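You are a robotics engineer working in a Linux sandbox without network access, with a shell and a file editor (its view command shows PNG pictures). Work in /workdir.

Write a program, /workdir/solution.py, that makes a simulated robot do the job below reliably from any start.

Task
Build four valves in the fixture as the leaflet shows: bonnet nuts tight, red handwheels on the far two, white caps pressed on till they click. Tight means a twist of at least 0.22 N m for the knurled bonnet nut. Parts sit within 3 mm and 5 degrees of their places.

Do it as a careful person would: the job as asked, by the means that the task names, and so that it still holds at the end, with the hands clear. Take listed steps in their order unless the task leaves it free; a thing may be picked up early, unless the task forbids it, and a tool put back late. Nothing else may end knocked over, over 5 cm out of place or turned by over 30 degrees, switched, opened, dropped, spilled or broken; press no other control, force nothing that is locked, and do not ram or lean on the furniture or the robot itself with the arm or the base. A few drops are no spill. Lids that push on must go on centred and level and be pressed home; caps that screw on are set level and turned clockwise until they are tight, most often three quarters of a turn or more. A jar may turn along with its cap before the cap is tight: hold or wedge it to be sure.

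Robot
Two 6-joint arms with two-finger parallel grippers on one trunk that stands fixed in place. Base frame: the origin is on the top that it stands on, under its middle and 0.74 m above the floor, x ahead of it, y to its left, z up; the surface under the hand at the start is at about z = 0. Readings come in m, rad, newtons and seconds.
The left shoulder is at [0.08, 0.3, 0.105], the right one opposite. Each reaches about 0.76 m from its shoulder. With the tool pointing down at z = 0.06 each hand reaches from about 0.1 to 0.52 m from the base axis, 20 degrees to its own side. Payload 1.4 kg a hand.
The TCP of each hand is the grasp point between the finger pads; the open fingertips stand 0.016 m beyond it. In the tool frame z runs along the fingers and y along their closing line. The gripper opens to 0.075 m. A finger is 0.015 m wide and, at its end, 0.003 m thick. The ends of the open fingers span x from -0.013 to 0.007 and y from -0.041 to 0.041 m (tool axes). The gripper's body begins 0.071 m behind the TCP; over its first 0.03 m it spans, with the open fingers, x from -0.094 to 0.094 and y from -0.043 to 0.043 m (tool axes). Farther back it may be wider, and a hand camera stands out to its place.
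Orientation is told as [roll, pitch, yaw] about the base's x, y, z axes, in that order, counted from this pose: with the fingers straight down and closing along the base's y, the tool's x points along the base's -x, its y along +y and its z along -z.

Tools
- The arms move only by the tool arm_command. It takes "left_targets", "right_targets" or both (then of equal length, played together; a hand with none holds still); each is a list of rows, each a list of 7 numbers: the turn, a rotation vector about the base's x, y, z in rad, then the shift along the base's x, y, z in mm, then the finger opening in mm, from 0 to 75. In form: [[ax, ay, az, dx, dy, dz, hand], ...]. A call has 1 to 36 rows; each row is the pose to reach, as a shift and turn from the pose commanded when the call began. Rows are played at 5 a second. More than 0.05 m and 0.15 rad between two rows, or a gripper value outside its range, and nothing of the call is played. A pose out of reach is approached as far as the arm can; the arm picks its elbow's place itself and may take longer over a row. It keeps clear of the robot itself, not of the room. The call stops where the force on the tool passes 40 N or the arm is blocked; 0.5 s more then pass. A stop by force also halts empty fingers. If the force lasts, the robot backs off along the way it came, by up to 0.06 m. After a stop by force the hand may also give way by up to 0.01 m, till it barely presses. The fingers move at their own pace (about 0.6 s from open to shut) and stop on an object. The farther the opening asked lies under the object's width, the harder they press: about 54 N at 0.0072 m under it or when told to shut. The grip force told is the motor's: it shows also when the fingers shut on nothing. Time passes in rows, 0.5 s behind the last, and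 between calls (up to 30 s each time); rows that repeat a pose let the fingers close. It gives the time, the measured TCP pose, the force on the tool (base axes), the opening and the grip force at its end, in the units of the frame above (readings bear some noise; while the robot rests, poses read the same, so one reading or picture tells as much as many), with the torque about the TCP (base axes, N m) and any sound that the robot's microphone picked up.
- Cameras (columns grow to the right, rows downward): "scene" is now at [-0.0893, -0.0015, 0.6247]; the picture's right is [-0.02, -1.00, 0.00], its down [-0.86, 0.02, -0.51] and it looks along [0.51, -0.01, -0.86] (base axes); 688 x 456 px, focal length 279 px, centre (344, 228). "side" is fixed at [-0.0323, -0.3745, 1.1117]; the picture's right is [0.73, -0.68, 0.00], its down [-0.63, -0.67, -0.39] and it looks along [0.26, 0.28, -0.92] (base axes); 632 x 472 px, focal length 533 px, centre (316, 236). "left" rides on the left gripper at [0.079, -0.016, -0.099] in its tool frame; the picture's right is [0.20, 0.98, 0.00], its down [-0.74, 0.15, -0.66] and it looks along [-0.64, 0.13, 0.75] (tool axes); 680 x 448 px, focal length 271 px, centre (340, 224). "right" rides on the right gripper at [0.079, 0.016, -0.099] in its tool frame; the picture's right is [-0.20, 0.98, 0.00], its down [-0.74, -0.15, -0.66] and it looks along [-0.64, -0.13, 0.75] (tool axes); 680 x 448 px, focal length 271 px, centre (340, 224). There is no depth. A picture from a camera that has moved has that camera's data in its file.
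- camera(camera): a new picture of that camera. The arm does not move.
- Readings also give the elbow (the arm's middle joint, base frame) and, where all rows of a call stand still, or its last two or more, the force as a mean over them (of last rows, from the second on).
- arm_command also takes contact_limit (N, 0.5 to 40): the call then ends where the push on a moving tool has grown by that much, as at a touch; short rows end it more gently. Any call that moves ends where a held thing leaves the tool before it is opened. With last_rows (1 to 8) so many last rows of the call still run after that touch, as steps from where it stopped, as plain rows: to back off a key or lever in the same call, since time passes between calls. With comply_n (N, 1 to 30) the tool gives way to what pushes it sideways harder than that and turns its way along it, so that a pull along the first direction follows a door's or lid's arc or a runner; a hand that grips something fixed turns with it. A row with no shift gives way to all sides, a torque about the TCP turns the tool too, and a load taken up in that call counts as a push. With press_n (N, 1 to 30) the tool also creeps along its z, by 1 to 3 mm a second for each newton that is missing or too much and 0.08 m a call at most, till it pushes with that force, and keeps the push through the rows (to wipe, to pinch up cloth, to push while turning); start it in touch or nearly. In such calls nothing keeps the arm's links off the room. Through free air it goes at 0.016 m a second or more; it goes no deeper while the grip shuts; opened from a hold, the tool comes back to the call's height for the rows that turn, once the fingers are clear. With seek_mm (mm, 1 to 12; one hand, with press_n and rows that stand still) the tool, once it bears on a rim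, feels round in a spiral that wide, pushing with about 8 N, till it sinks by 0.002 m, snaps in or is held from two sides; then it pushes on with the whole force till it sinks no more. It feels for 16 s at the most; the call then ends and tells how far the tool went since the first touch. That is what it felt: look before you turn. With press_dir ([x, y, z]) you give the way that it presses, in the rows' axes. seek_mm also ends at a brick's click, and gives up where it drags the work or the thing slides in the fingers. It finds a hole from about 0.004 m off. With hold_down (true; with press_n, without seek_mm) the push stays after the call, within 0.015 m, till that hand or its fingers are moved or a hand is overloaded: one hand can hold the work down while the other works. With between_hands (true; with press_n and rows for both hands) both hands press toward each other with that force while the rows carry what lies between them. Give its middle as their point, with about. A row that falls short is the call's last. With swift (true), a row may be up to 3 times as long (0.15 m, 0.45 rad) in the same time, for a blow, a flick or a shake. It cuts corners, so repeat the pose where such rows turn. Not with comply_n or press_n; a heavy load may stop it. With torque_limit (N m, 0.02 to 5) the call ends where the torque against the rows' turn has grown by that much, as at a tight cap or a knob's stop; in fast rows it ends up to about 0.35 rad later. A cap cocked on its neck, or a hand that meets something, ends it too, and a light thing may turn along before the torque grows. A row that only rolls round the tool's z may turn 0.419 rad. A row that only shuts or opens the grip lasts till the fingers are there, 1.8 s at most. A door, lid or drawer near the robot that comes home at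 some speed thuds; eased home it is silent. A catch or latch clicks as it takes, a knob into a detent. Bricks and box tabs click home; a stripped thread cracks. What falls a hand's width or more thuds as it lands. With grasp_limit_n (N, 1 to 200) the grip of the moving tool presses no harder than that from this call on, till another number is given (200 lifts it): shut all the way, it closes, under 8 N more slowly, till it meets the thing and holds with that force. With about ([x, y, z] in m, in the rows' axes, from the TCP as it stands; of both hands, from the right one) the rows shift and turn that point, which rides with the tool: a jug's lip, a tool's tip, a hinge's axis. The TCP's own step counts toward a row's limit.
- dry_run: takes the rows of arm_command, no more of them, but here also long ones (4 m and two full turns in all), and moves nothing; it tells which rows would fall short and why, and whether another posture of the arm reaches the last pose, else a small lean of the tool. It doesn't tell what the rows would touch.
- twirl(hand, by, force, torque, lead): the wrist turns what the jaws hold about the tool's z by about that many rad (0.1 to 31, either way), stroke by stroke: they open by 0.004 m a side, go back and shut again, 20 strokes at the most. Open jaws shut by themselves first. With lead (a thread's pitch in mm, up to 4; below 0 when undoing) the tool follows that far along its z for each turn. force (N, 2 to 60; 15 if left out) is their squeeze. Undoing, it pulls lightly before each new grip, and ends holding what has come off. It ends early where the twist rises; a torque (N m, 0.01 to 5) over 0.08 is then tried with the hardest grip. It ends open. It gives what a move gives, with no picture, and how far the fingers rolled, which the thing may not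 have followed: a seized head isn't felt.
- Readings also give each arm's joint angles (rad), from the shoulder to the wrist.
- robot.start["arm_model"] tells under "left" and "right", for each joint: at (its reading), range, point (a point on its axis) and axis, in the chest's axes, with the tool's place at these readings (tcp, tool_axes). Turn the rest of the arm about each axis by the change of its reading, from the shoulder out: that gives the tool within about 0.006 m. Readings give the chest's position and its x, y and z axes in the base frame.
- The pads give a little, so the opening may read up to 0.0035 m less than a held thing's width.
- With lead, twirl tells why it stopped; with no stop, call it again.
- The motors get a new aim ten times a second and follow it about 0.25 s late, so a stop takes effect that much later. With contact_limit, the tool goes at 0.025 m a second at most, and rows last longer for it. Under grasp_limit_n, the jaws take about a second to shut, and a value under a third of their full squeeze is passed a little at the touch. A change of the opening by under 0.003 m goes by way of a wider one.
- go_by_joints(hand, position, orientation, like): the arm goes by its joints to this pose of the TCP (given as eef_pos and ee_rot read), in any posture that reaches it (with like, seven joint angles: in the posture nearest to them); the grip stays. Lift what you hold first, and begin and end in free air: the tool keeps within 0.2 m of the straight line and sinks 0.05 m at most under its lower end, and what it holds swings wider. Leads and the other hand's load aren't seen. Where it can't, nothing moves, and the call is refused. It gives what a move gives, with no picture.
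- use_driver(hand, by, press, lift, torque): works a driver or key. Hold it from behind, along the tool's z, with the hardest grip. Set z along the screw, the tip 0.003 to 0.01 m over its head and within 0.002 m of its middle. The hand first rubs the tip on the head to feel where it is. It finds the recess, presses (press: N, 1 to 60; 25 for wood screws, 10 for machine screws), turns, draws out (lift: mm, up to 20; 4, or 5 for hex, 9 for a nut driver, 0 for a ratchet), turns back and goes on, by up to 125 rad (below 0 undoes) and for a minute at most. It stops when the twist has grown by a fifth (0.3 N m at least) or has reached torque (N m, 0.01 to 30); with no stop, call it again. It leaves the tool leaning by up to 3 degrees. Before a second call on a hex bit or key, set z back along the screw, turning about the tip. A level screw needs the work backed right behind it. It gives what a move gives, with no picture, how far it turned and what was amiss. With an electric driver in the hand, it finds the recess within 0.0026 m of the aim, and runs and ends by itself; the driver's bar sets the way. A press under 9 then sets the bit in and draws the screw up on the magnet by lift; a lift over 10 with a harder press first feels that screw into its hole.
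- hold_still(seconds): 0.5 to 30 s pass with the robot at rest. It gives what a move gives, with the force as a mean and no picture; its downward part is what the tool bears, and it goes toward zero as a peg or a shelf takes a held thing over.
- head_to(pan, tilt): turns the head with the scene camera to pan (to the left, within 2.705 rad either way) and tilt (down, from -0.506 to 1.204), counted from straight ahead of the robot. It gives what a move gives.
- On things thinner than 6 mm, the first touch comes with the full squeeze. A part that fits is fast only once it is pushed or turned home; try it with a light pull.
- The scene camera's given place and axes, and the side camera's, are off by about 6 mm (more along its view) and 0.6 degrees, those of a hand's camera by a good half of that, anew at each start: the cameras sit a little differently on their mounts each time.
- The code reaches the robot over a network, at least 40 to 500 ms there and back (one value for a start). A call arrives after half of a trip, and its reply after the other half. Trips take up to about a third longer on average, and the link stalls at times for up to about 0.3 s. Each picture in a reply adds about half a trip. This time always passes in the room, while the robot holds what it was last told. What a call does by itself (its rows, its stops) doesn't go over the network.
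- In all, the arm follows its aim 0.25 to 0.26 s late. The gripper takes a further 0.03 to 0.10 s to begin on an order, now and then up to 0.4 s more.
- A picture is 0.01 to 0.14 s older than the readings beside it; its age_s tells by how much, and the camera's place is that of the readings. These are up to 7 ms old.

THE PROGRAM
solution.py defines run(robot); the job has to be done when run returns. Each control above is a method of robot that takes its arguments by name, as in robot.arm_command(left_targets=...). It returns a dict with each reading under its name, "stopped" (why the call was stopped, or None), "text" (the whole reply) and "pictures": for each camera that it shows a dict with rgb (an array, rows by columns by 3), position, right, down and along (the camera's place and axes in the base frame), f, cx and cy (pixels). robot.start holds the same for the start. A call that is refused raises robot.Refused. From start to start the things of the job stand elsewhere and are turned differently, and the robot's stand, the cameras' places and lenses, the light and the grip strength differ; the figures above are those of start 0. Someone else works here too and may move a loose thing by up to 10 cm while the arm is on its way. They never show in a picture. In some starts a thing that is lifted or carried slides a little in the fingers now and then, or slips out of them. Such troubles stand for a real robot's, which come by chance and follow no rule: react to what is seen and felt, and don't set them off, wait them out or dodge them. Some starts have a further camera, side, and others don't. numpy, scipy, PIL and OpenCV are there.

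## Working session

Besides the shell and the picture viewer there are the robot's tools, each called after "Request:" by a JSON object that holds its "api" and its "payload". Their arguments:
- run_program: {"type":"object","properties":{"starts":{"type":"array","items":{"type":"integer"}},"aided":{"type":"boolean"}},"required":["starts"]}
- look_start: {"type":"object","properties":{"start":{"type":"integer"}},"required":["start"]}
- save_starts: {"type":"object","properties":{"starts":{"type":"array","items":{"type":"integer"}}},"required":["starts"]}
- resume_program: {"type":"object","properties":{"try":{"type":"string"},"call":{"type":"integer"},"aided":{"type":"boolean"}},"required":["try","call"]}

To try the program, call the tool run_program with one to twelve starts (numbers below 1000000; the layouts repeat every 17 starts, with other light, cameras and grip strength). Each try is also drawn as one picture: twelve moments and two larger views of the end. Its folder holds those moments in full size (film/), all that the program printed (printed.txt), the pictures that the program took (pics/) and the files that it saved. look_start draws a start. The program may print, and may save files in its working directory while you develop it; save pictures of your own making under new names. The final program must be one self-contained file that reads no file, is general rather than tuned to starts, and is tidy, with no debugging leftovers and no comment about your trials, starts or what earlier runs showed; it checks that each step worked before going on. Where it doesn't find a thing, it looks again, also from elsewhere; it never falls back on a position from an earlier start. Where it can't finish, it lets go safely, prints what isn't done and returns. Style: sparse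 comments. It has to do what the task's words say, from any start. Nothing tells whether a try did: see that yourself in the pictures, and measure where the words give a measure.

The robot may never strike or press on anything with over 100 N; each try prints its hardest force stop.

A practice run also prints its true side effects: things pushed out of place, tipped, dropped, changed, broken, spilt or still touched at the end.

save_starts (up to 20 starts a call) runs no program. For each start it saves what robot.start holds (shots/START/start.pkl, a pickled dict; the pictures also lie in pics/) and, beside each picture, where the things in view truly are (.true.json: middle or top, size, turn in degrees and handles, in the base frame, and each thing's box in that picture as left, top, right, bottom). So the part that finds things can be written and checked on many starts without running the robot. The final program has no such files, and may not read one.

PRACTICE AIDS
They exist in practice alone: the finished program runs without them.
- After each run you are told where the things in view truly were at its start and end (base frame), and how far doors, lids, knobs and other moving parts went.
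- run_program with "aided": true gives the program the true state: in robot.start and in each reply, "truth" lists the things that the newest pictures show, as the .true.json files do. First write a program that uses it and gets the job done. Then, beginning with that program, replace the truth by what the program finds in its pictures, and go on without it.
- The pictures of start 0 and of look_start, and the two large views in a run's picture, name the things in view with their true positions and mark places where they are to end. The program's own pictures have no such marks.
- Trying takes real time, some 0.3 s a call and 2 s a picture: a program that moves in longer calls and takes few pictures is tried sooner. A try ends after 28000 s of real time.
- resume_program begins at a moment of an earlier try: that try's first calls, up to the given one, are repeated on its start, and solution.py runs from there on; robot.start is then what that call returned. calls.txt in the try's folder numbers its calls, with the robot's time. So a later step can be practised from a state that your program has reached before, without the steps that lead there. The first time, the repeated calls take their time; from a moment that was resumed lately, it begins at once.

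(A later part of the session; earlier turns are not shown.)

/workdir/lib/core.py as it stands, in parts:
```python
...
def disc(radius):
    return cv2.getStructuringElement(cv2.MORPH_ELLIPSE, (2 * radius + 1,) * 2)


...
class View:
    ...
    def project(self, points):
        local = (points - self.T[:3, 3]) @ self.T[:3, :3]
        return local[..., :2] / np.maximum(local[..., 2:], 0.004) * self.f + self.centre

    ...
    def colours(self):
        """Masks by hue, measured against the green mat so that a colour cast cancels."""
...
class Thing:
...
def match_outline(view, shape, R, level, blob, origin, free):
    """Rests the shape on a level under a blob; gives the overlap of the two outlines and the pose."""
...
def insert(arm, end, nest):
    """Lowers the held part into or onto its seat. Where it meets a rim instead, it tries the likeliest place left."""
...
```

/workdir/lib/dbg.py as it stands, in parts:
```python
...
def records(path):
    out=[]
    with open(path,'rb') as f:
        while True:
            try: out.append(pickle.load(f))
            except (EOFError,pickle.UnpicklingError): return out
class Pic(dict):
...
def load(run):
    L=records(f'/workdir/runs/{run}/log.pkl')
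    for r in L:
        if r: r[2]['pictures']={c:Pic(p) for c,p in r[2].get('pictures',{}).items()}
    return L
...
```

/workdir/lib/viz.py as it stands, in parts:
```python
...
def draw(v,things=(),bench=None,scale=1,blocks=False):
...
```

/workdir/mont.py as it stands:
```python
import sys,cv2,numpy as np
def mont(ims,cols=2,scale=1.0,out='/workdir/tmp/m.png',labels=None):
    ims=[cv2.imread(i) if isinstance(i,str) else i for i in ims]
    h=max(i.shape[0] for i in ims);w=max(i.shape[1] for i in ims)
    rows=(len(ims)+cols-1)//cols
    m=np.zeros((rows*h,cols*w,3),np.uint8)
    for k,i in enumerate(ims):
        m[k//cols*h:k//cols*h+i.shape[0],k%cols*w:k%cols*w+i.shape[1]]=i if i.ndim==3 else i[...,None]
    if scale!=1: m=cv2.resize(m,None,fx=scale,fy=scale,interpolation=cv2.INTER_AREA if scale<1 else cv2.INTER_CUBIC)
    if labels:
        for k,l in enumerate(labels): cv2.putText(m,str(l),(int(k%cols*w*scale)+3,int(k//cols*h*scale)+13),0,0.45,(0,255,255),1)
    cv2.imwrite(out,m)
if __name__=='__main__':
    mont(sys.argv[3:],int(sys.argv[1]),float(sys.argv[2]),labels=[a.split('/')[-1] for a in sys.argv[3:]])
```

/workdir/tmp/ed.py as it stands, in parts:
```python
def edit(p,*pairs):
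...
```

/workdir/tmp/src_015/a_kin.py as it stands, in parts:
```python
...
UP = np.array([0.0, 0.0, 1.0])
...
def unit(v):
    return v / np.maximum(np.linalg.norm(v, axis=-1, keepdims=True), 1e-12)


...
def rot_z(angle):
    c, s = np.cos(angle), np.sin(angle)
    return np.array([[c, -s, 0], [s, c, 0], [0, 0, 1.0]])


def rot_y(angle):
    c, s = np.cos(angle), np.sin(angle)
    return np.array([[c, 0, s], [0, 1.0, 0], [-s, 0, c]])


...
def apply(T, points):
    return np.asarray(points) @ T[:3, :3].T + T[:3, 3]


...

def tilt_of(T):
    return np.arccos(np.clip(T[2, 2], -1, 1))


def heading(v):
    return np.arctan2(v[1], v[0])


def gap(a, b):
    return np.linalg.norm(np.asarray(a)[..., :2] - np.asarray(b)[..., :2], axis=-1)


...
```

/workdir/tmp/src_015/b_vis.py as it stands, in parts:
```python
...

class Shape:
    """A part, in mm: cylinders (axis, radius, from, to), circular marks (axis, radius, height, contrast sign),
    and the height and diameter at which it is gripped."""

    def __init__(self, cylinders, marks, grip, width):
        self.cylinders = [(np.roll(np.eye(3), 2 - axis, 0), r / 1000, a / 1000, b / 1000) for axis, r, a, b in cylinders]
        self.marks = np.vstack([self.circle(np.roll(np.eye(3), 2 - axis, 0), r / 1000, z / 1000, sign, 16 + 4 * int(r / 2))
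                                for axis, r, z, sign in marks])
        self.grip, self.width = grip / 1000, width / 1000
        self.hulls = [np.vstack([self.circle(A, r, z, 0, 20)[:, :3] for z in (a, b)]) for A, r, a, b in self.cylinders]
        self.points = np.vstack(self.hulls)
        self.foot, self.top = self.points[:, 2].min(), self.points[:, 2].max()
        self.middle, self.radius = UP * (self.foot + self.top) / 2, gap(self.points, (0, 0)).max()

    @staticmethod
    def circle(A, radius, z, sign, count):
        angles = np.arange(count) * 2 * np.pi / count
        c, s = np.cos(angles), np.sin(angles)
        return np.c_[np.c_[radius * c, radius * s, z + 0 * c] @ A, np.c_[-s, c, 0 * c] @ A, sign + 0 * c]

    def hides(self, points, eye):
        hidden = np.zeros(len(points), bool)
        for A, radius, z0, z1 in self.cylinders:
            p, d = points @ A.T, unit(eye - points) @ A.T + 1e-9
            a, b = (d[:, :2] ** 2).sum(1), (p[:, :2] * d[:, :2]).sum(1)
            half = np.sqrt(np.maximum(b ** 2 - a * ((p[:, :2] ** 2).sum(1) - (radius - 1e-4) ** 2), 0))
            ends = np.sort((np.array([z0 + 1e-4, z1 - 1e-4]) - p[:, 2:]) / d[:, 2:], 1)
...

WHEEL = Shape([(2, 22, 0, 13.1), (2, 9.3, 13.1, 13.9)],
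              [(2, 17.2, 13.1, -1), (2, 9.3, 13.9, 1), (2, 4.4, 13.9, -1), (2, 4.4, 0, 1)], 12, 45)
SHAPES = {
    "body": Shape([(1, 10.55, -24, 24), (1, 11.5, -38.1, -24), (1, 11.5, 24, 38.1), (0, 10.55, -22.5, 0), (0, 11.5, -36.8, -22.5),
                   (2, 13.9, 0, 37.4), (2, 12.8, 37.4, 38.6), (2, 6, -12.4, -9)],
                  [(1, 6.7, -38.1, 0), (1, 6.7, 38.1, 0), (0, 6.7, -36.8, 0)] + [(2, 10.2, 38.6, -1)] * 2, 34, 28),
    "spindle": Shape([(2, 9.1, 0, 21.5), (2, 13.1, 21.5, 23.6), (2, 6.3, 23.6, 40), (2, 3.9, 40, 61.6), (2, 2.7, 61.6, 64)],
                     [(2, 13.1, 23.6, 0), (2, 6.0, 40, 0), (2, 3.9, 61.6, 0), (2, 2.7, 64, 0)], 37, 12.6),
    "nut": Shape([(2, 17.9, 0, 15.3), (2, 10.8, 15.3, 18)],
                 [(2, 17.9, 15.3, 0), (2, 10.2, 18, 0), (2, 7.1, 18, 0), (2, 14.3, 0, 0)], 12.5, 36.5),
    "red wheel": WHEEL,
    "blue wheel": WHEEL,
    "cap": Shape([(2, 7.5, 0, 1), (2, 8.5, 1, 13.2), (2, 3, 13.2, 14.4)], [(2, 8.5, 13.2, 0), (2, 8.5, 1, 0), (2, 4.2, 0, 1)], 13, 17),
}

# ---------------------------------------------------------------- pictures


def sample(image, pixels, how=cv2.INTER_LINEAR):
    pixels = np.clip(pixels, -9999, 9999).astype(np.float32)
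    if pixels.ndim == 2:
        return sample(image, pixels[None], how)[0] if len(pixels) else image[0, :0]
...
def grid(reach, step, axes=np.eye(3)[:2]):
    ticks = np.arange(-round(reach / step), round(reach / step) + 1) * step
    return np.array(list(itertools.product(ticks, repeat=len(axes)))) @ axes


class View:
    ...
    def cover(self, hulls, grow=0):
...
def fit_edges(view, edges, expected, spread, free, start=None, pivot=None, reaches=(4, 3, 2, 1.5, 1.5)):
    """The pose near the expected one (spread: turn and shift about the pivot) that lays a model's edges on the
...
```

```bash
cd /workdir; cat tmp/stub_drops.py; cat snaps.py; cat lib/viz.py; ls tmp | head -100; du -sh runs; df -h . | tail -1
```

```text
import os; os.environ['OPENBLAS_NUM_THREADS']='1'
import sys; sys.path.insert(0,'/workdir/lib')
from dbg import *
from core import *
NAMES={'nickel-plated valve body':'body','valve spindle':'spindle','red handwheel':'red wheel','blue handwheel':'blue wheel','knurled bonnet nut':'nut','white spindle cap':'cap'}
class Spy(Log):
    def __getattr__(s,name):
        f=Log.__getattr__(s,name)
        def call(**kw):
            o=f(**kw)
            if name=='camera': s.truth=o['truth']
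            return o
        return call
def keep(robot,arm,view,kind,p,tag):
    t=min((t for t in robot.truth if NAMES.get(t['name'])==kind),key=lambda t:gap(t['centre'],p),default=None)
    with open('drops.pkl','ab') as f: pickle.dump((robot.n,tag,kind,t,view.T,np.packbits(view.free),view.free.shape,pickle.dumps(arm.bench)),f)
@guarded
def run(robot):
    S['cap']=520
    robot=Spy(robot); rng=np.random.default_rng(int(robot.start['left_eef_pos'][2]*1e4)+int(robot.start['right_eef_pos'][2]*1e6))
    arms=[Arm(robot,s) for s in BASES]
    bench=open_bench(robot,arms); look_round(robot,bench)
    for a in arms: calibrate(a); sweep(a)
    done=[]
    for k,kind in enumerate(['body','body','body','nut','red wheel','cap','spindle','nut','blue wheel','cap','spindle','blue wheel','nut','body','cap']):
      try:
        opts=[]
        for t in bench.loose:
            if t.kind==kind and t.upright and t.merit>0.4 and all(gap(t.middle,p)>0.04 for p in done):
                for a in arms:
                    c,g=grasps(a,t)
                    if len(c): opts.append((c[0]+3*a.parked(),a,t))
        if not opts: continue
        _,arm,thing=min(opts,key=lambda o:o[0]); take_turn(arm)
        def plan():
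            c,g=grasps(arm,thing); return (tool_on(thing,g[0]) if len(c) else None,)
        tool,=approach(arm,thing,plan); pick(arm,thing,tool)
        spots=grid(0.6,0.02)+[0.3,0,0.01]; spots=spots[(gap(spots,BASES[arm.side])<0.38)&(gap(spots,BASES[arm.side])>0.24)&(spots[:,0]>0.1)]
        spot=spots[(bench.distance(spots)+rng.random(len(spots))*0.005).argmax()]
        if k>=13: spot=bench.fixture[:3,3]+np.r_[rng.uniform(-.06,.06,2),0]
        b=heading(spot-BASES[arm.side]); d=rot_z(rng.uniform(0,6.3))[:,0]
        R=rot_z(b)@turn([rng.uniform(-1.1,1.1)*(rng.random()<0.6 and k<13),0,0])@rot_y(-0.25-0.5*rng.random()*(k<13))@DOWN
        arm.travel(arm.posture(pose(R,[*(spot-0.07*d)[:2],0.125])))
        arm.held=None
        arm.line(pose(R,[*(spot+0.04*d)[:2],0.125]),0.03,0.075)
        others=[t.middle for t in bench.loose if t.kind==kind]+done
        p=None
        for roll in (1.3,-1.3):
            if visit(arm,lookout(b,0.1,roll)):
                v=arm.look()
                c=[t for t in robot.truth if NAMES.get(t['name'])==kind and all(gap(t['centre'],o)>0.025 for o in others)]
                if c and p is None:
                    t=min(c,key=lambda t:gap(t['centre'],spot)); p=np.array(t['centre']); dbg('DROP',kind,spot,t)
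                keep(robot,arm,v,kind,spot if p is None else p,'high')
        if p is None or gap(p,spot)>0.3: dbg('LOST',kind,spot); p=spot
        done.append(p); b=heading(p-BASES[arm.side])
        for j,yaw in enumerate((rng.uniform(-1.6,-0.5),rng.uniform(0.5,1.6),rng.uniform(-0.4,0.4))):
            R=rot_z(b)@rot_y(-0.15)@rot_z(yaw)@rot_y(rng.uniform(-0.5,0.6)*(j<2))@DOWN
            tool=pose(R,[*(p[:2]+rng.normal(0,0.004,2)),p[2]+(0.045 if kind in('body','spindle') else 0.03)])
            with contextlib.suppress(NoWay):
                arm.hover(tool,HOVER,span(thing)); keep(robot,arm,arm.look(),kind,p,'hover')
                if j==2 and kind not in('body','spindle') and k<13 and np.min(arm.room([arm.posture(tool)],arm.width))>0.005:
                    arm.line(tool); keep(robot,arm,arm.look(),kind,p,'close'); arm.rise(0.06)
        bench.loose.append(Thing(kind,thing.shape.resting(np.eye(3),p)))
      except Trouble as e:
        dbg('TROUBLE',e); arm.held=None; arm.grip(0.075); arm.rise(0.06)
# snaps.py run cols scale crop(all|x0,y0,x1,y1) n|a-b|tag ... -> tmp/m.png with model overlays
import sys; sys.path[:0]=['/workdir/lib','/workdir']
from dbg import *
from viz import *
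from mont import mont
run,cols,scale,crop=sys.argv[1:5]; scale=float(scale)
L=load(run); R=records(f'/workdir/runs/{run}/snaps.pkl'); ims=[];lab=[]
tags=[a for a in sys.argv[5:] if not a[0].isdigit()]; idx=[]
for a in sys.argv[5:]:
    if a[0].isdigit(): x=a.split('-'); idx+=range(int(x[0]),int(x[-1])+1)
for n,tag,T,things in R:
    if (not idx or n in idx) and (not tags or tag in tags):
        v=View(list(L[n][2]['pictures'].values())[0]); v.T=T
        im=draw(v,[Thing(k,P) for k,P in things],scale=scale)
        if crop!='all':
            x0,y0,x1,y1=(int(int(c)*scale) for c in crop.split(',')); im=im[y0:y1,x0:x1]
        ims.append(im); lab.append(f'{n} {tag}')
mont(ims,int(cols),1,labels=lab)
import cv2,numpy as np
from core import *
COL={'body':(255,0,255),'spindle':(0,255,255),'nut':(0,128,255),'red wheel':(255,255,255),'blue wheel':(255,255,0),'cap':(0,0,255)}
def draw(v,things=(),bench=None,scale=1,blocks=False):
    im=cv2.resize(np.ascontiguousarray(v.rgb[...,::-1]),None,fx=scale,fy=scale,interpolation=cv2.INTER_CUBIC)
    def dots(P,c):
        P=P[(P-v.T[:3,3])@v.T[:3,2]>0.01]
        for p in (v.project(P)+0.5)*scale:
            x,y=int(p[0]),int(p[1])
            if 0<=x<im.shape[1] and 0<=y<im.shape[0]: im[y:y+1+(scale>2),x:x+1+(scale>2)]=c
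    for t in things:
        dots(apply(t.T,t.shape.edges(apply(inv(t.T),v.T[:3,3]))[:,:3]),COL[t.kind])
    if bench is not None:
        if blocks: dots(apply(bench.fixture,block_edges(apply(inv(bench.fixture),v.T[:3,3]))[:,:3]),(0,0,255))
        else:
          for T,box in bench.boxes().values():
            c=corners(box)
            for i in range(8):
                for j in (1,2,4):
                    if not i&j: dots(apply(T,np.linspace(c[i],c[i|j],40)),(0,255,0))
    return im
H_007_start6.pkl
H_013_start1.pkl
H_013_start2.pkl
H_013_start4.pkl
H_013_start5.pkl
a.png
b.png
b1.py
b2.py
b3.py
b4.py
b5.py
bodies.pkl
bodies2.pkl
bodydata.py
c.png
c1.py
c2.py
c3.py
c5.py
c6.py
c7.py
cal.pkl
closes.pkl
d1.py
d2.py
d3.py
d4.py
ed.py
f1.py
f2.py
fing.pkl
g1.py
g2.py
g3.py
h1.py
h2.py
h3.py
h4.py
h5.py
h6.py
holddata.py
holds.pkl
k.py
k2.py
l1.py
m.png
m0.png
m1.png
moves.py
n1.py
o1.txt
o2.txt
p1.py
p2.py
s1.py
src_013
src_015
stub_drops.py
stub_full.py
sv0.pkl
sv0.png
sv1.pkl
sv1.png
sv10.pkl
sv10.png
sv13.pkl
sv13.png
sv16.pkl
sv16.png
sv3.pkl
sv3.png
sv6.pkl
sv6.png
sv8.pkl
sv8.png
t1.py
t2.py
t3.py
t4.py
t5.py
t6.py
t7.py
t8.py
t9.py
tr.sh
5.7G	runs
/dev/vda        252G  7.7G   74G  10% /
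```

```bash
cd /workdir; cat mont.py; cat > tmp/dd.py <<'E'
# collect drop data into one pickle
import sys,glob; sys.path[:0]=['/workdir/lib','/workdir']
from dbg import *
from core import *
out=[]
for d in sorted(glob.glob('/workdir/runs/016_start*')):
    run=d.split('/')[-1]; L=load(run)
    for n,tag,kind,t,T,free,shape,b in records(d+'/drops.pkl'):
        pic=dict(list(L[n][2]['pictures'].values())[0])
        out.append(dict(run=run,n=n,tag=tag,kind=kind,truth=t,T=T,free=free,shape=shape,bench=b,pic=pic,side=L[n][1]['camera']))
pickle.dump(out,open('/workdir/tmp/drops.pkl','wb'))
print(len(out)); print(out[3]['truth'])
E
python3 tmp/dd.py; ls -la tmp/drops.pkl
```

```text
import sys,cv2,numpy as np
def mont(ims,cols=2,scale=1.0,out='/workdir/tmp/m.png',labels=None):
    ims=[cv2.imread(i) if isinstance(i,str) else i for i in ims]
    h=max(i.shape[0] for i in ims);w=max(i.shape[1] for i in ims)
    rows=(len(ims)+cols-1)//cols
    m=np.zeros((rows*h,cols*w,3),np.uint8)
    for k,i in enumerate(ims):
        m[k//cols*h:k//cols*h+i.shape[0],k%cols*w:k%cols*w+i.shape[1]]=i if i.ndim==3 else i[...,None]
    if scale!=1: m=cv2.resize(m,None,fx=scale,fy=scale,interpolation=cv2.INTER_AREA if scale<1 else cv2.INTER_CUBIC)
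    if labels:
        for k,l in enumerate(labels): cv2.putText(m,str(l),(int(k%cols*w*scale)+3,int(k//cols*h*scale)+13),0,0.45,(0,255,255),1)
    cv2.imwrite(out,m)
if __name__=='__main__':
    mont(sys.argv[3:],int(sys.argv[1]),float(sys.argv[2]),labels=[a.split('/')[-1] for a in sys.argv[3:]])
785
{'name': 'nickel-plated valve body', 'centre': [0.065, 0.112, 0.025], 'size': [0.076, 0.051, 0.051], 'yaw': -145.0, 'tilt': 0, 'foot_top_z': [0.0, 0.051]}
-rw-r--r-- 1 agent agent 431484382 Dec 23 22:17 tmp/drops.pkl
```

```bash
cd /workdir; cat > tmp/dd2.py <<'E'
import sys,glob; sys.path[:0]=['/workdir/lib','/workdir']
from dbg import *
D=pickle.load(open('/workdir/tmp/drops.pkl','rb'))
for k in ('body','spindle','nut','wheel','cap'):
    pickle.dump([d for d in D if d['kind'].endswith(k)],open(f'/workdir/tmp/drops_{k}.pkl','wb'))
E
python3 tmp/dd2.py; rm tmp/drops.pkl
cat > tmp/dv.py <<'E'
# dv.py kind tag tiltlo tilthi [max]
import sys,glob; sys.path[:0]=['/workdir/lib','/workdir']
from dbg import *
from core import *
from mont import mont
kind,tag,lo,hi=sys.argv[1:5]; D=pickle.load(open(f'/workdir/tmp/drops_{kind}.pkl','rb'))
ims=[];lab=[]
for i,d in enumerate(D):
    t=d['truth']
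    if t and d['tag']==tag and float(lo)<=t['tilt']<=float(hi):
        v=View(Pic(d['pic'])); v.T=d['T']; c=np.array(t['centre']); p=v.project(c)
        r=v.f/((c-v.T[:3,3])@v.T[:3,2])*max(t['size'])*0.9
        if not(0<p[0]<680 and 0<p[1]<448): continue
        s=110/r; M=np.array([[s,0,110-s*p[0]],[0,s,110-s*p[1]]])
        ims.append(cv2.warpAffine(v.rgb[...,::-1].copy(),M,(220,220),flags=cv2.INTER_CUBIC)); lab.append(f"{i} t{t['tilt']} z{t['foot_top_z'][1]*1000:.0f} x{s:.1f}")
mont(ims[:int(sys.argv[5]) if len(sys.argv)>5 else 35],7,labels=lab); print(len(ims))
E
python3 tmp/dv.py body hover 20 180 42
```

```text
56
```

View /workdir/tmp/m.png

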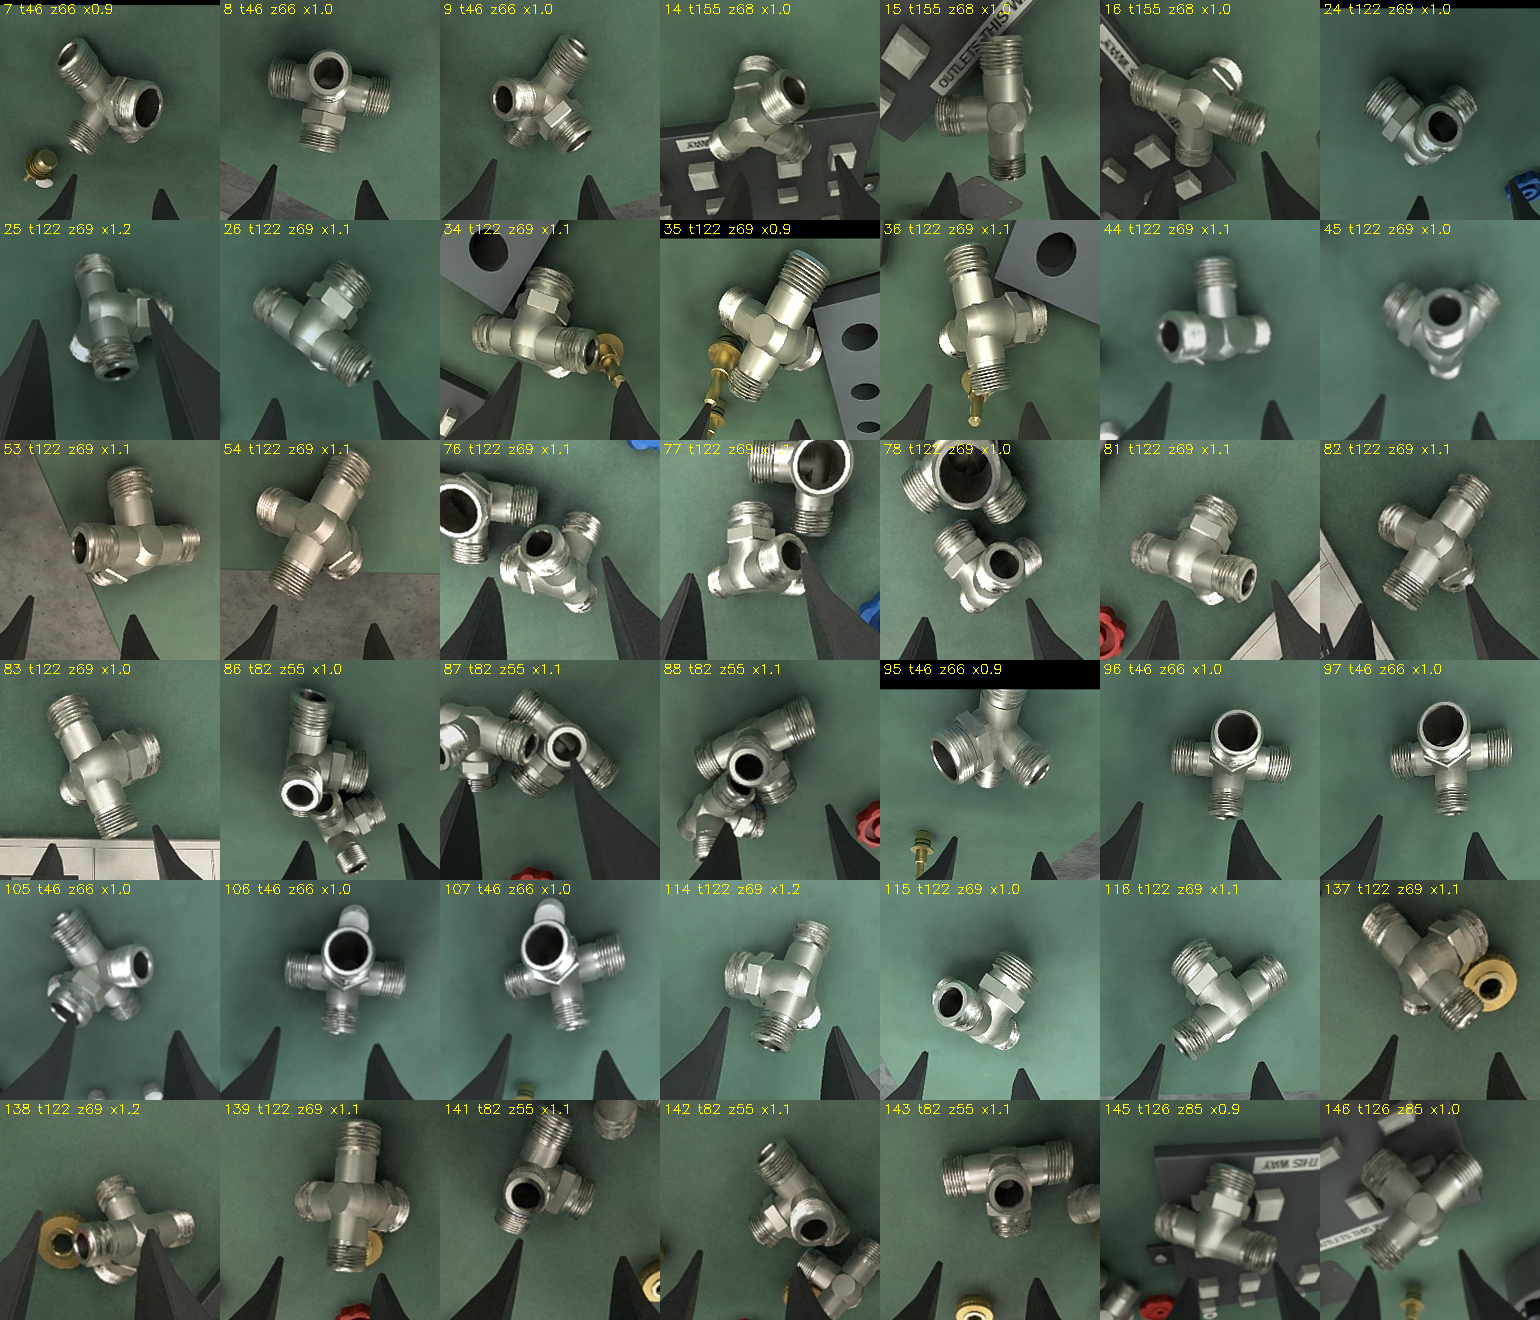

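```bash
cd /workdir; python3 tmp/dv.py nut hover 100 180 14; cp tmp/m.png tmp/a.png; python3 tmp/dv.py wheel hover 20 180 14; cp tmp/m.png tmp/b.png; python3 tmp/dv.py cap hover 100 180 7; cp tmp/m.png tmp/c.png; python3 tmp/dv.py cap hover 20 100 7; python3 -c "
import cv2,numpy as np
cv2.imwrite('tmp/m.png',np.vstack([cv2.imread(f'tmp/{n}.png') for n in 'abcm']))"
```

```text
46
25
10
29
```

View /workdir/tmp/m.png

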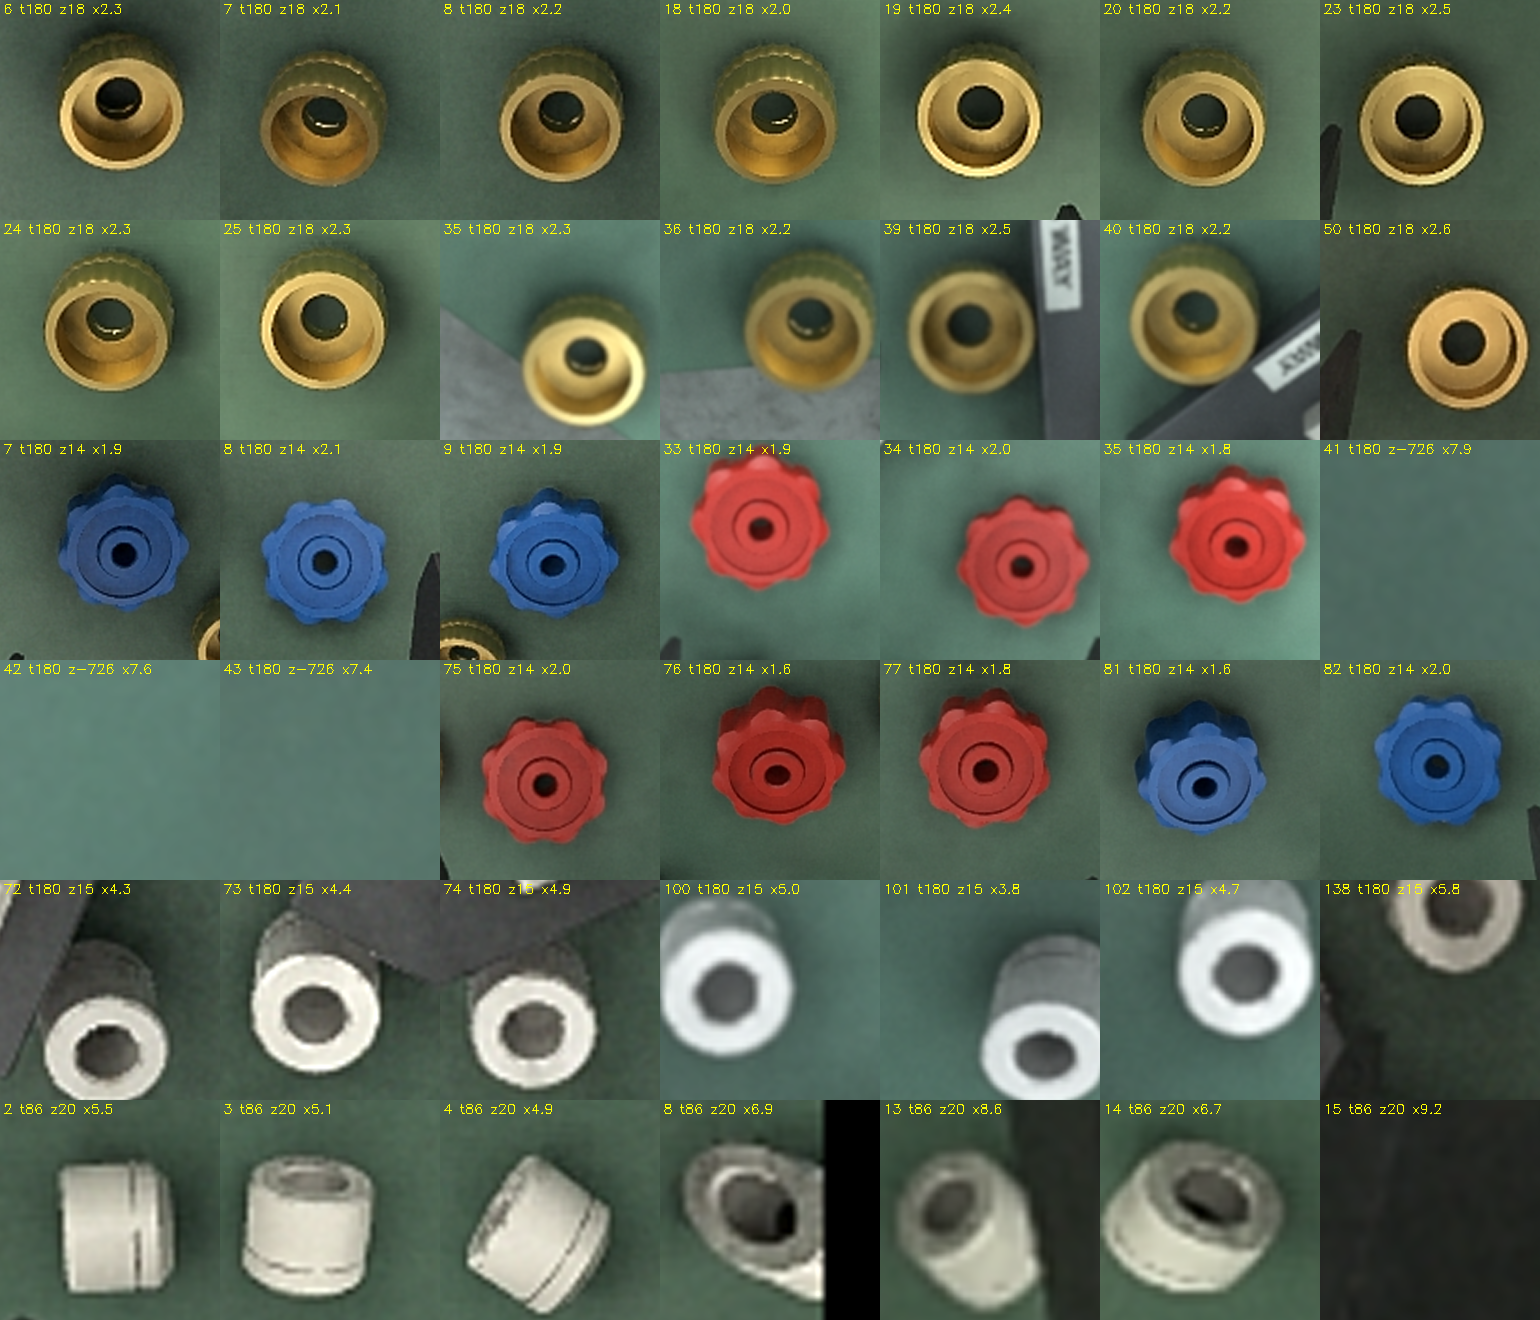

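```bash
cd /workdir; python3 tmp/dv.py nut hover 0 100 7; cp tmp/m.png tmp/a.png; python3 tmp/dv.py wheel hover 0 20 14; cp tmp/m.png tmp/b.png; python3 tmp/dv.py cap hover 0 10 7; cp tmp/m.png tmp/c.png; python3 tmp/dv.py spindle hover 20 180 14; python3 -c "
import cv2,numpy as np
cv2.imwrite('tmp/m.png',np.vstack([cv2.imread(f'tmp/{n}.png') for n in 'abcm']))"
```

```text
11
51
10
45
```

View /workdir/tmp/m.png

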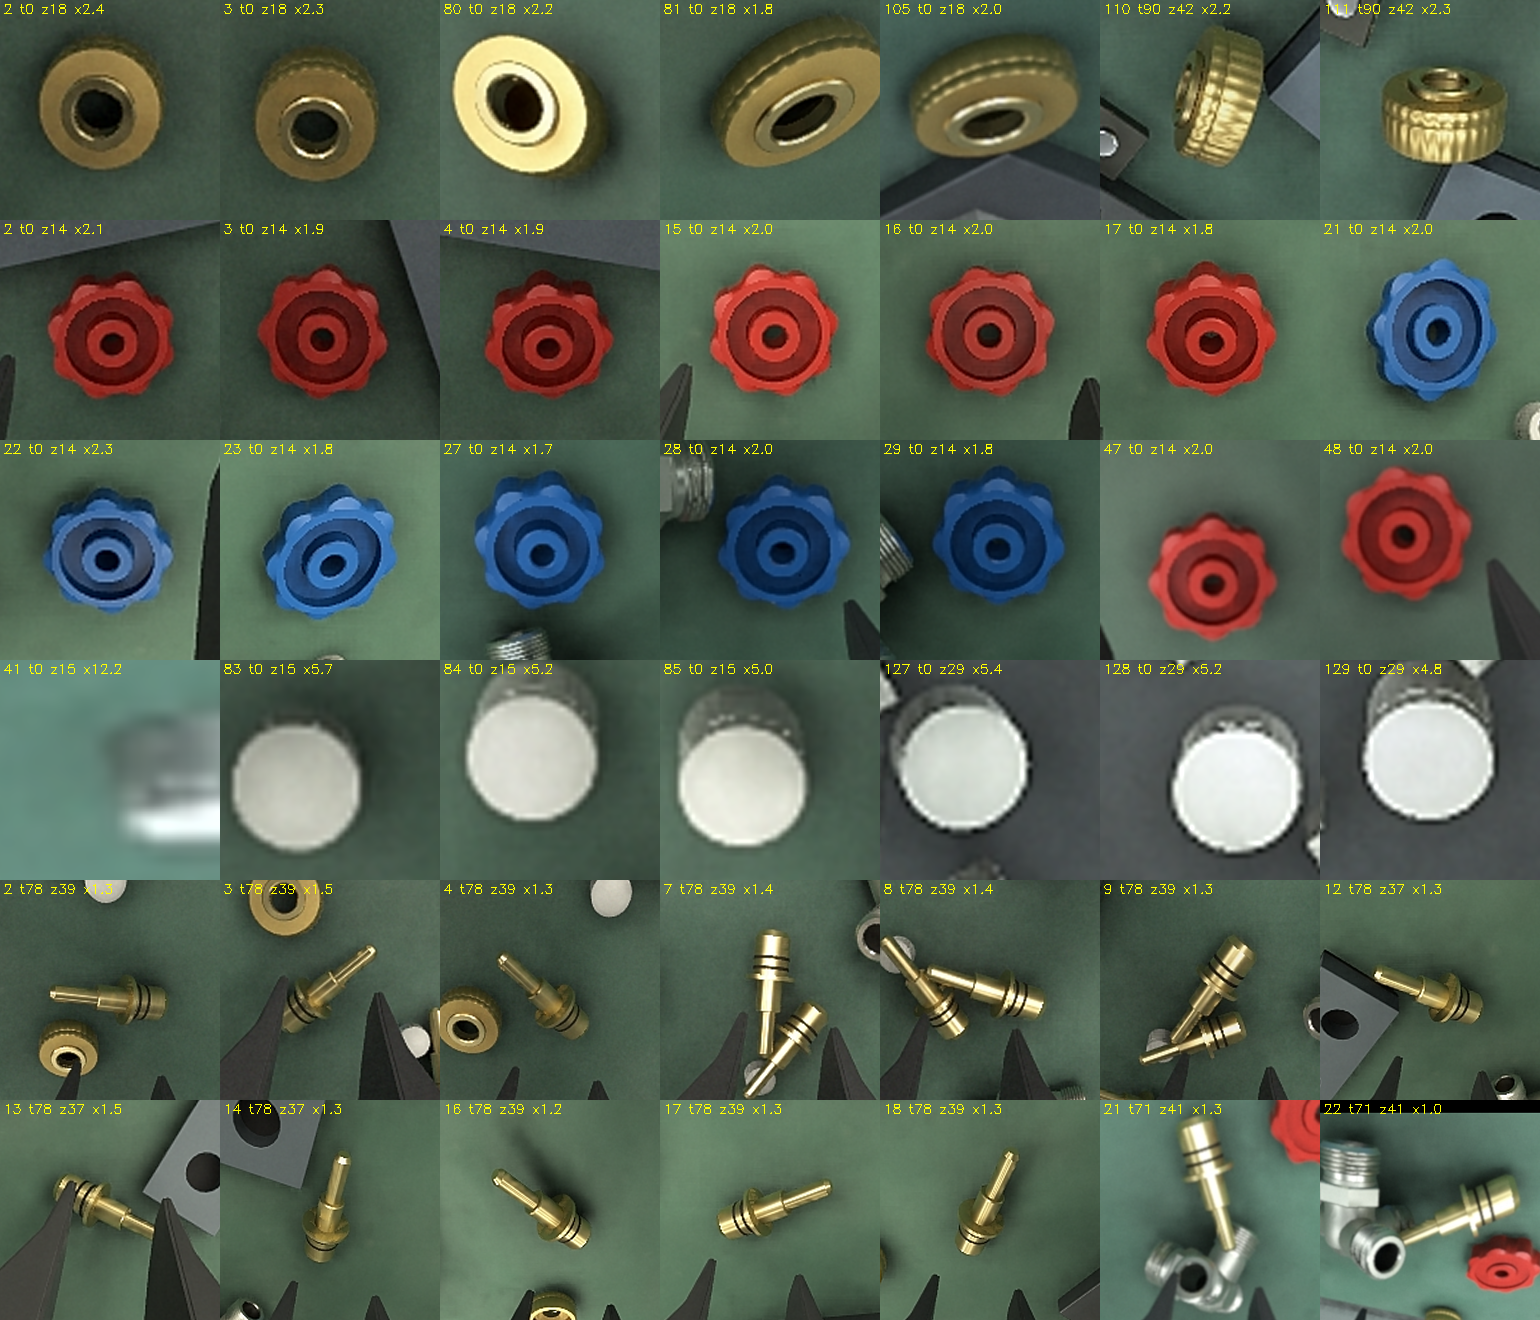

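```bash
cd /workdir; cat > tmp/dw.py <<'E'
import sys,glob; sys.path[:0]=['/workdir/lib','/workdir']
from dbg import *
from core import *
from mont import mont
D=pickle.load(open(f'/workdir/tmp/drops_body.pkl','rb'))
ims=[]
for i in map(int,sys.argv[1:]):
    d=D[i]; v=View(Pic(d['pic'])); v.T=d['T']; m=v.colours()
    free=np.unpackbits(d['free'])[:np.prod(d['shape'])].reshape(d['shape'])
    pixel=v.T[2,3]/v.f
    g=cv2.GaussianBlur(v.soft.mean(2),(0,0),1.2)
    r=max(2,int(0.004/pixel))
    rng=np.log((cv2.dilate(g,disc(r))+30)/(cv2.erode(g,disc(r))+30))
    plain=((rng<0.16)&(m['white']==0)).astype(np.uint8)
    plain=cv2.dilate(cv2.morphologyEx(plain,cv2.MORPH_OPEN,disc(1)),disc(r+1))
    k=cv2.morphologyEx(cv2.morphologyEx(m['grey']&free&(1-plain),cv2.MORPH_CLOSE,disc(2)),cv2.MORPH_OPEN,disc(max(1,int(0.0025/pixel))))
    im=v.rgb[...,::-1].copy(); o=im//2; o[m['grey']>0]=(90,90,90); o[k>0]=(255,0,255)
    ims+=[im,o]
mont(ims,4,0.58)
E
python3 tmp/dw.py 14 15 24 25 34 36 44 53 82 145 146 12
```

```text
(no output)
```

View /workdir/tmp/m.png

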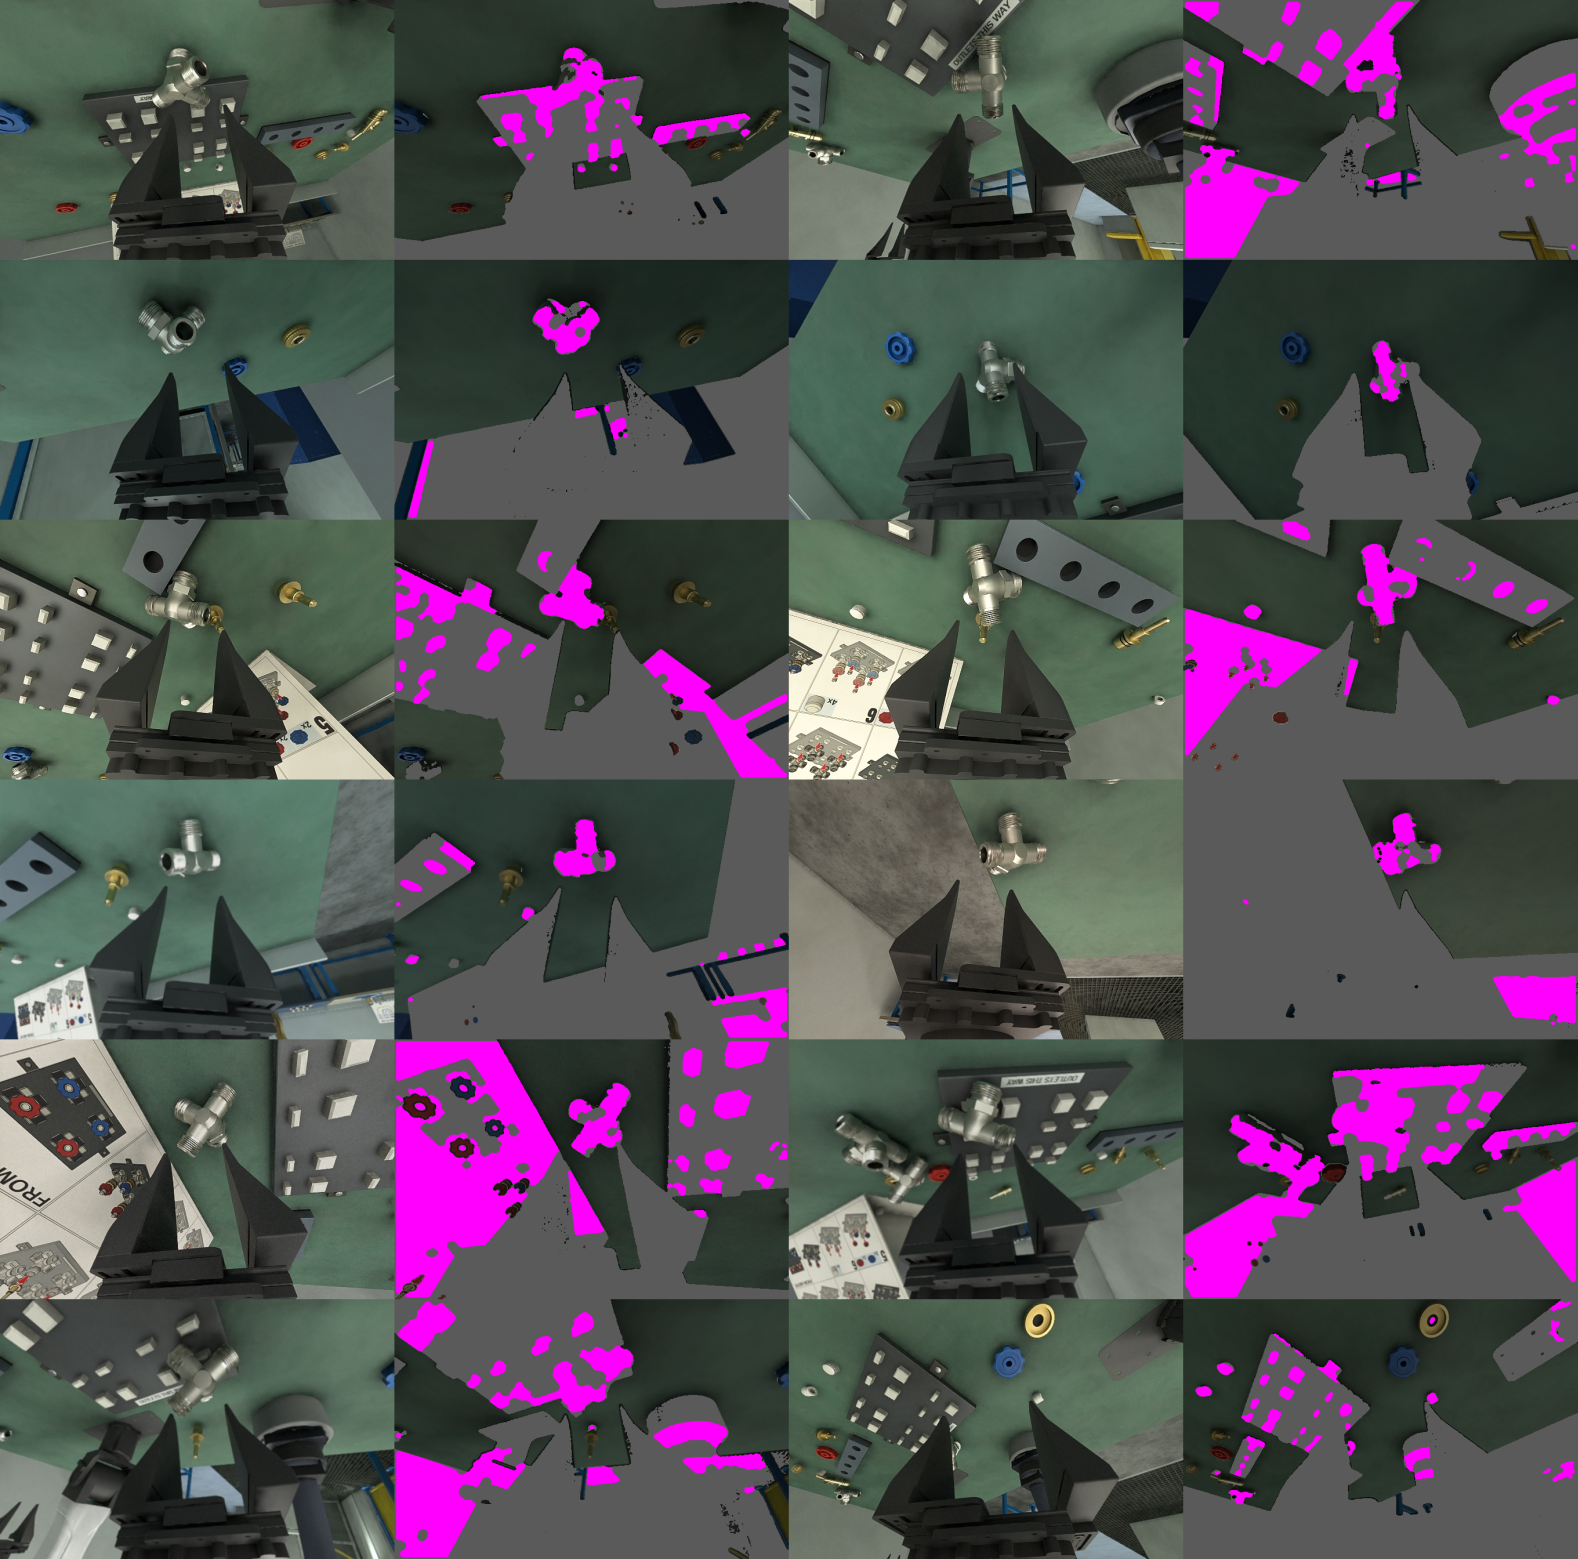

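```bash
cd /workdir; cp -r src tmp/src_016; cat tmp/ed.py; cat > tmp/e1.py <<'E'
import sys; sys.path.insert(0,'/workdir/tmp'); from ed import edit
edit('a_kin.py',
('''def tilt_of(T):''','''def tipped(tilt, side):
    """The orientation of a part that has tipped over by the tilt toward one of its sides."""
    return rot_y(tilt) @ rot_z(-side)


def tilt_of(T):'''))
edit('b_vis.py',
('class Shape:','    @staticmethod','''class Shape:
    """A part, in mm: cylinders (axis, radius, from, to); circular marks (axis, radius, height, contrast sign); grips
    (axis, place on it, diameter), the usual one first; the ways it lies when fallen (tilt, side; degrees); and for a
    flat part the face that is hollow (its height, a radius in the hollow, one beside it)."""

    def __init__(self, cylinders, marks, grips, falls, hollow=None):
        self.cylinders = [(np.roll(np.eye(3), 2 - axis, 0), r / 1000, a / 1000, b / 1000) for axis, r, a, b in cylinders]
        self.marks = np.vstack([self.circle(np.roll(np.eye(3), 2 - axis, 0), r / 1000, z / 1000, sign, 16 + 4 * int(r / 2))
                                for axis, r, z, sign in marks])
        self.grips = [(np.eye(3)[axis], place / 1000, width / 1000) for axis, place, width in grips]
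        _, self.grip, self.width = self.grips[0]
        self.falls, self.hollow = np.radians(falls), hollow and [size / 1000 for size in hollow]
        self.round = all(cylinder[0] == 2 for cylinder in cylinders)
        self.hulls = [np.vstack([self.circle(A, r, z, 0, 20)[:, :3] for z in (a, b)]) for A, r, a, b in self.cylinders]
        self.points = np.vstack(self.hulls)
        self.foot, self.top = self.points[:, 2].min(), self.points[:, 2].max()
        self.middle, self.radius = UP * (self.foot + self.top) / 2, gap(self.points, (0, 0)).max()

'''),
('WHEEL = Shape(','# ---------------------------------------------------------------- pictures','''WHEEL = Shape([(2, 22, 0, 13.1), (2, 9.3, 13.1, 13.9)],
              [(2, 17.2, 13.1, -1), (2, 9.3, 13.9, 1), (2, 4.4, 13.9, -1), (2, 4.4, 0, 1), (2, 9.3, 0, 0), (2, 17.2, 0, 0)],
              [(2, 12, 45)], [(90, 0)], (13.1, 14, 7))
SHAPES = {
    "body": Shape([(1, 10.55, -24, 24), (1, 11.5, -38.1, -24), (1, 11.5, 24, 38.1), (0, 10.55, -22.5, 0), (0, 11.5, -36.8, -22.5),
                   (2, 13.9, 0, 37.4), (2, 15.3, 13, 21), (2, 12.8, 37.4, 38.6), (2, 6, -12.4, -9)],
                  [(1, 6.7, -38.1, 0), (1, 6.7, 38.1, 0), (0, 6.7, -36.8, 0)] + [(2, 10.2, 38.6, -1)] * 2,
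                  [(2, 34, 28), (0, -30, 23), (1, -29, 23), (1, 29, 23)], [(46, 0), (82, 0), (122, 135), (122, -135)]),
    "spindle": Shape([(2, 9.1, 0, 21.5), (2, 13.1, 21.5, 23.6), (2, 6.3, 23.6, 40), (2, 3.9, 40, 61.6), (2, 2.7, 61.6, 64)],
                     [(2, 13.1, 23.6, 0), (2, 6.0, 40, 0), (2, 3.9, 61.6, 0), (2, 2.7, 64, 0)],
                     [(2, 37, 12.6)], [(78, 0), (103, 0)]),
    "nut": Shape([(2, 17.9, 0, 15.3), (2, 10.8, 15.3, 18)],
                 [(2, 17.9, 15.3, 0), (2, 10.2, 18, 0), (2, 7.1, 18, 0), (2, 14.3, 0, 0), (2, 17.6, 0, 0)],
                 [(2, 12.5, 36.5)], [(90, 0)], (0, 13, 16)),
    "red wheel": WHEEL,
    "blue wheel": WHEEL,
    "cap": Shape([(2, 7.5, 0, 1), (2, 8.5, 1, 13.2), (2, 3, 13.2, 14.4)], [(2, 8.5, 13.2, 0), (2, 8.5, 1, 0), (2, 4.2, 0, 1)],
                 [(2, 13, 17)], [(90, 0)], (0, 2.5, 6)),
}

'''))
E
python3 tmp/e1.py; cat > tmp/dz.py <<'E'
import sys,glob; sys.path[:0]=['/workdir/lib','/workdir']
from dbg import *
from viz import *
from mont import mont
D=pickle.load(open(f'/workdir/tmp/drops_body.pkl','rb')); sh=SHAPES['body']
ims=[];lab=[]
for i in map(int,sys.argv[1:]):
    d=D[i]; v=View(Pic(d['pic'])); v.T=d['T']; m=v.colours(); t=d['truth']; c=np.array(t['centre'])
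    free=np.unpackbits(d['free'])[:np.prod(d['shape'])].reshape(d['shape'])
    blob=cv2.morphologyEx(m['grey']&free&v.cover([c+unit(grid(1,1,np.eye(3)))*0.055]),cv2.MORPH_CLOSE,disc(3))
    tr=sorted([match_outline(v,sh,rot_z(y)@tipped(*f),0,blob,np.zeros(2),free) for y in np.arange(36)*np.pi/18 for f in sh.falls if abs(np.degrees(f[0])-t['tilt'])<5],key=lambda t:-t[0])
    fits=[fit_edges(v,sh.edges,T,[.1,.1,.1,.004,.004,.004],free,reaches=(6,4,3,2,1.5,1.5)) for o,T in tr[:6]]
    T,s,n=max(fits,key=lambda f:f[1]); dn=-T[2,:3]
    print(i,t['tilt'],'ov',round(tr[0][0],2),'tilt',np.degrees(tilt_of(T)).round(),'side',np.degrees(heading(dn)).round(),'low',(apply(T,sh.points)[:,2].min()*1000).round(1),round(s,2),n)
    im=draw(v,[Thing('body',T)],scale=3); p=(v.project(c)*3).astype(int); im=cv2.copyMakeBorder(im,250,250,250,250,0)[p[1]:p[1]+500,p[0]:p[0]+500]
    ims.append(im); lab.append(i)
mont(ims,3,labels=lab)
E
python3 build.py; python3 tmp/dz.py 7 8 26 36 53 96 116 139 143
```

```text
def edit(p,*pairs):
    p='/workdir/src/'+p; s=open(p).read()
    for pair in pairs:
        if len(pair)==2:
            old,new=pair; assert s.count(old)==1,(p,s.count(old),old); s=s.replace(old,new)
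        else:
            a,b,new=pair; assert s.count(a)==1,(p,s.count(a),a); i=s.index(a); j=s.index(b,i) if b else len(s); s=s[:i]+new+s[j:]
    open(p,'w').write(s)
7 46 ov 0.83 tilt 47.0 side 1.0 low -2.5 0.65 137
8 46 ov 0.8 tilt 46.0 side 0.0 low 3.0 0.52 59
26 122 ov 0.84 tilt 122.0 side -137.0 low 1.8 0.72 82
36 122 ov 0.63 tilt 120.0 side 138.0 low -1.2 0.46 51
53 122 ov 0.5 tilt 122.0 side -132.0 low -0.5 0.4 48
96 46 ov 0.83 tilt 46.0 side 0.0 low 2.5 0.83 161
116 122 ov 0.79 tilt 121.0 side 146.0 low -0.6 0.74 78
139 122 ov 0.84 tilt 124.0 side -135.0 low 2.4 0.77 70
143 82 ov 0.73 tilt 81.0 side -0.0 low 0.7 0.72 84
```

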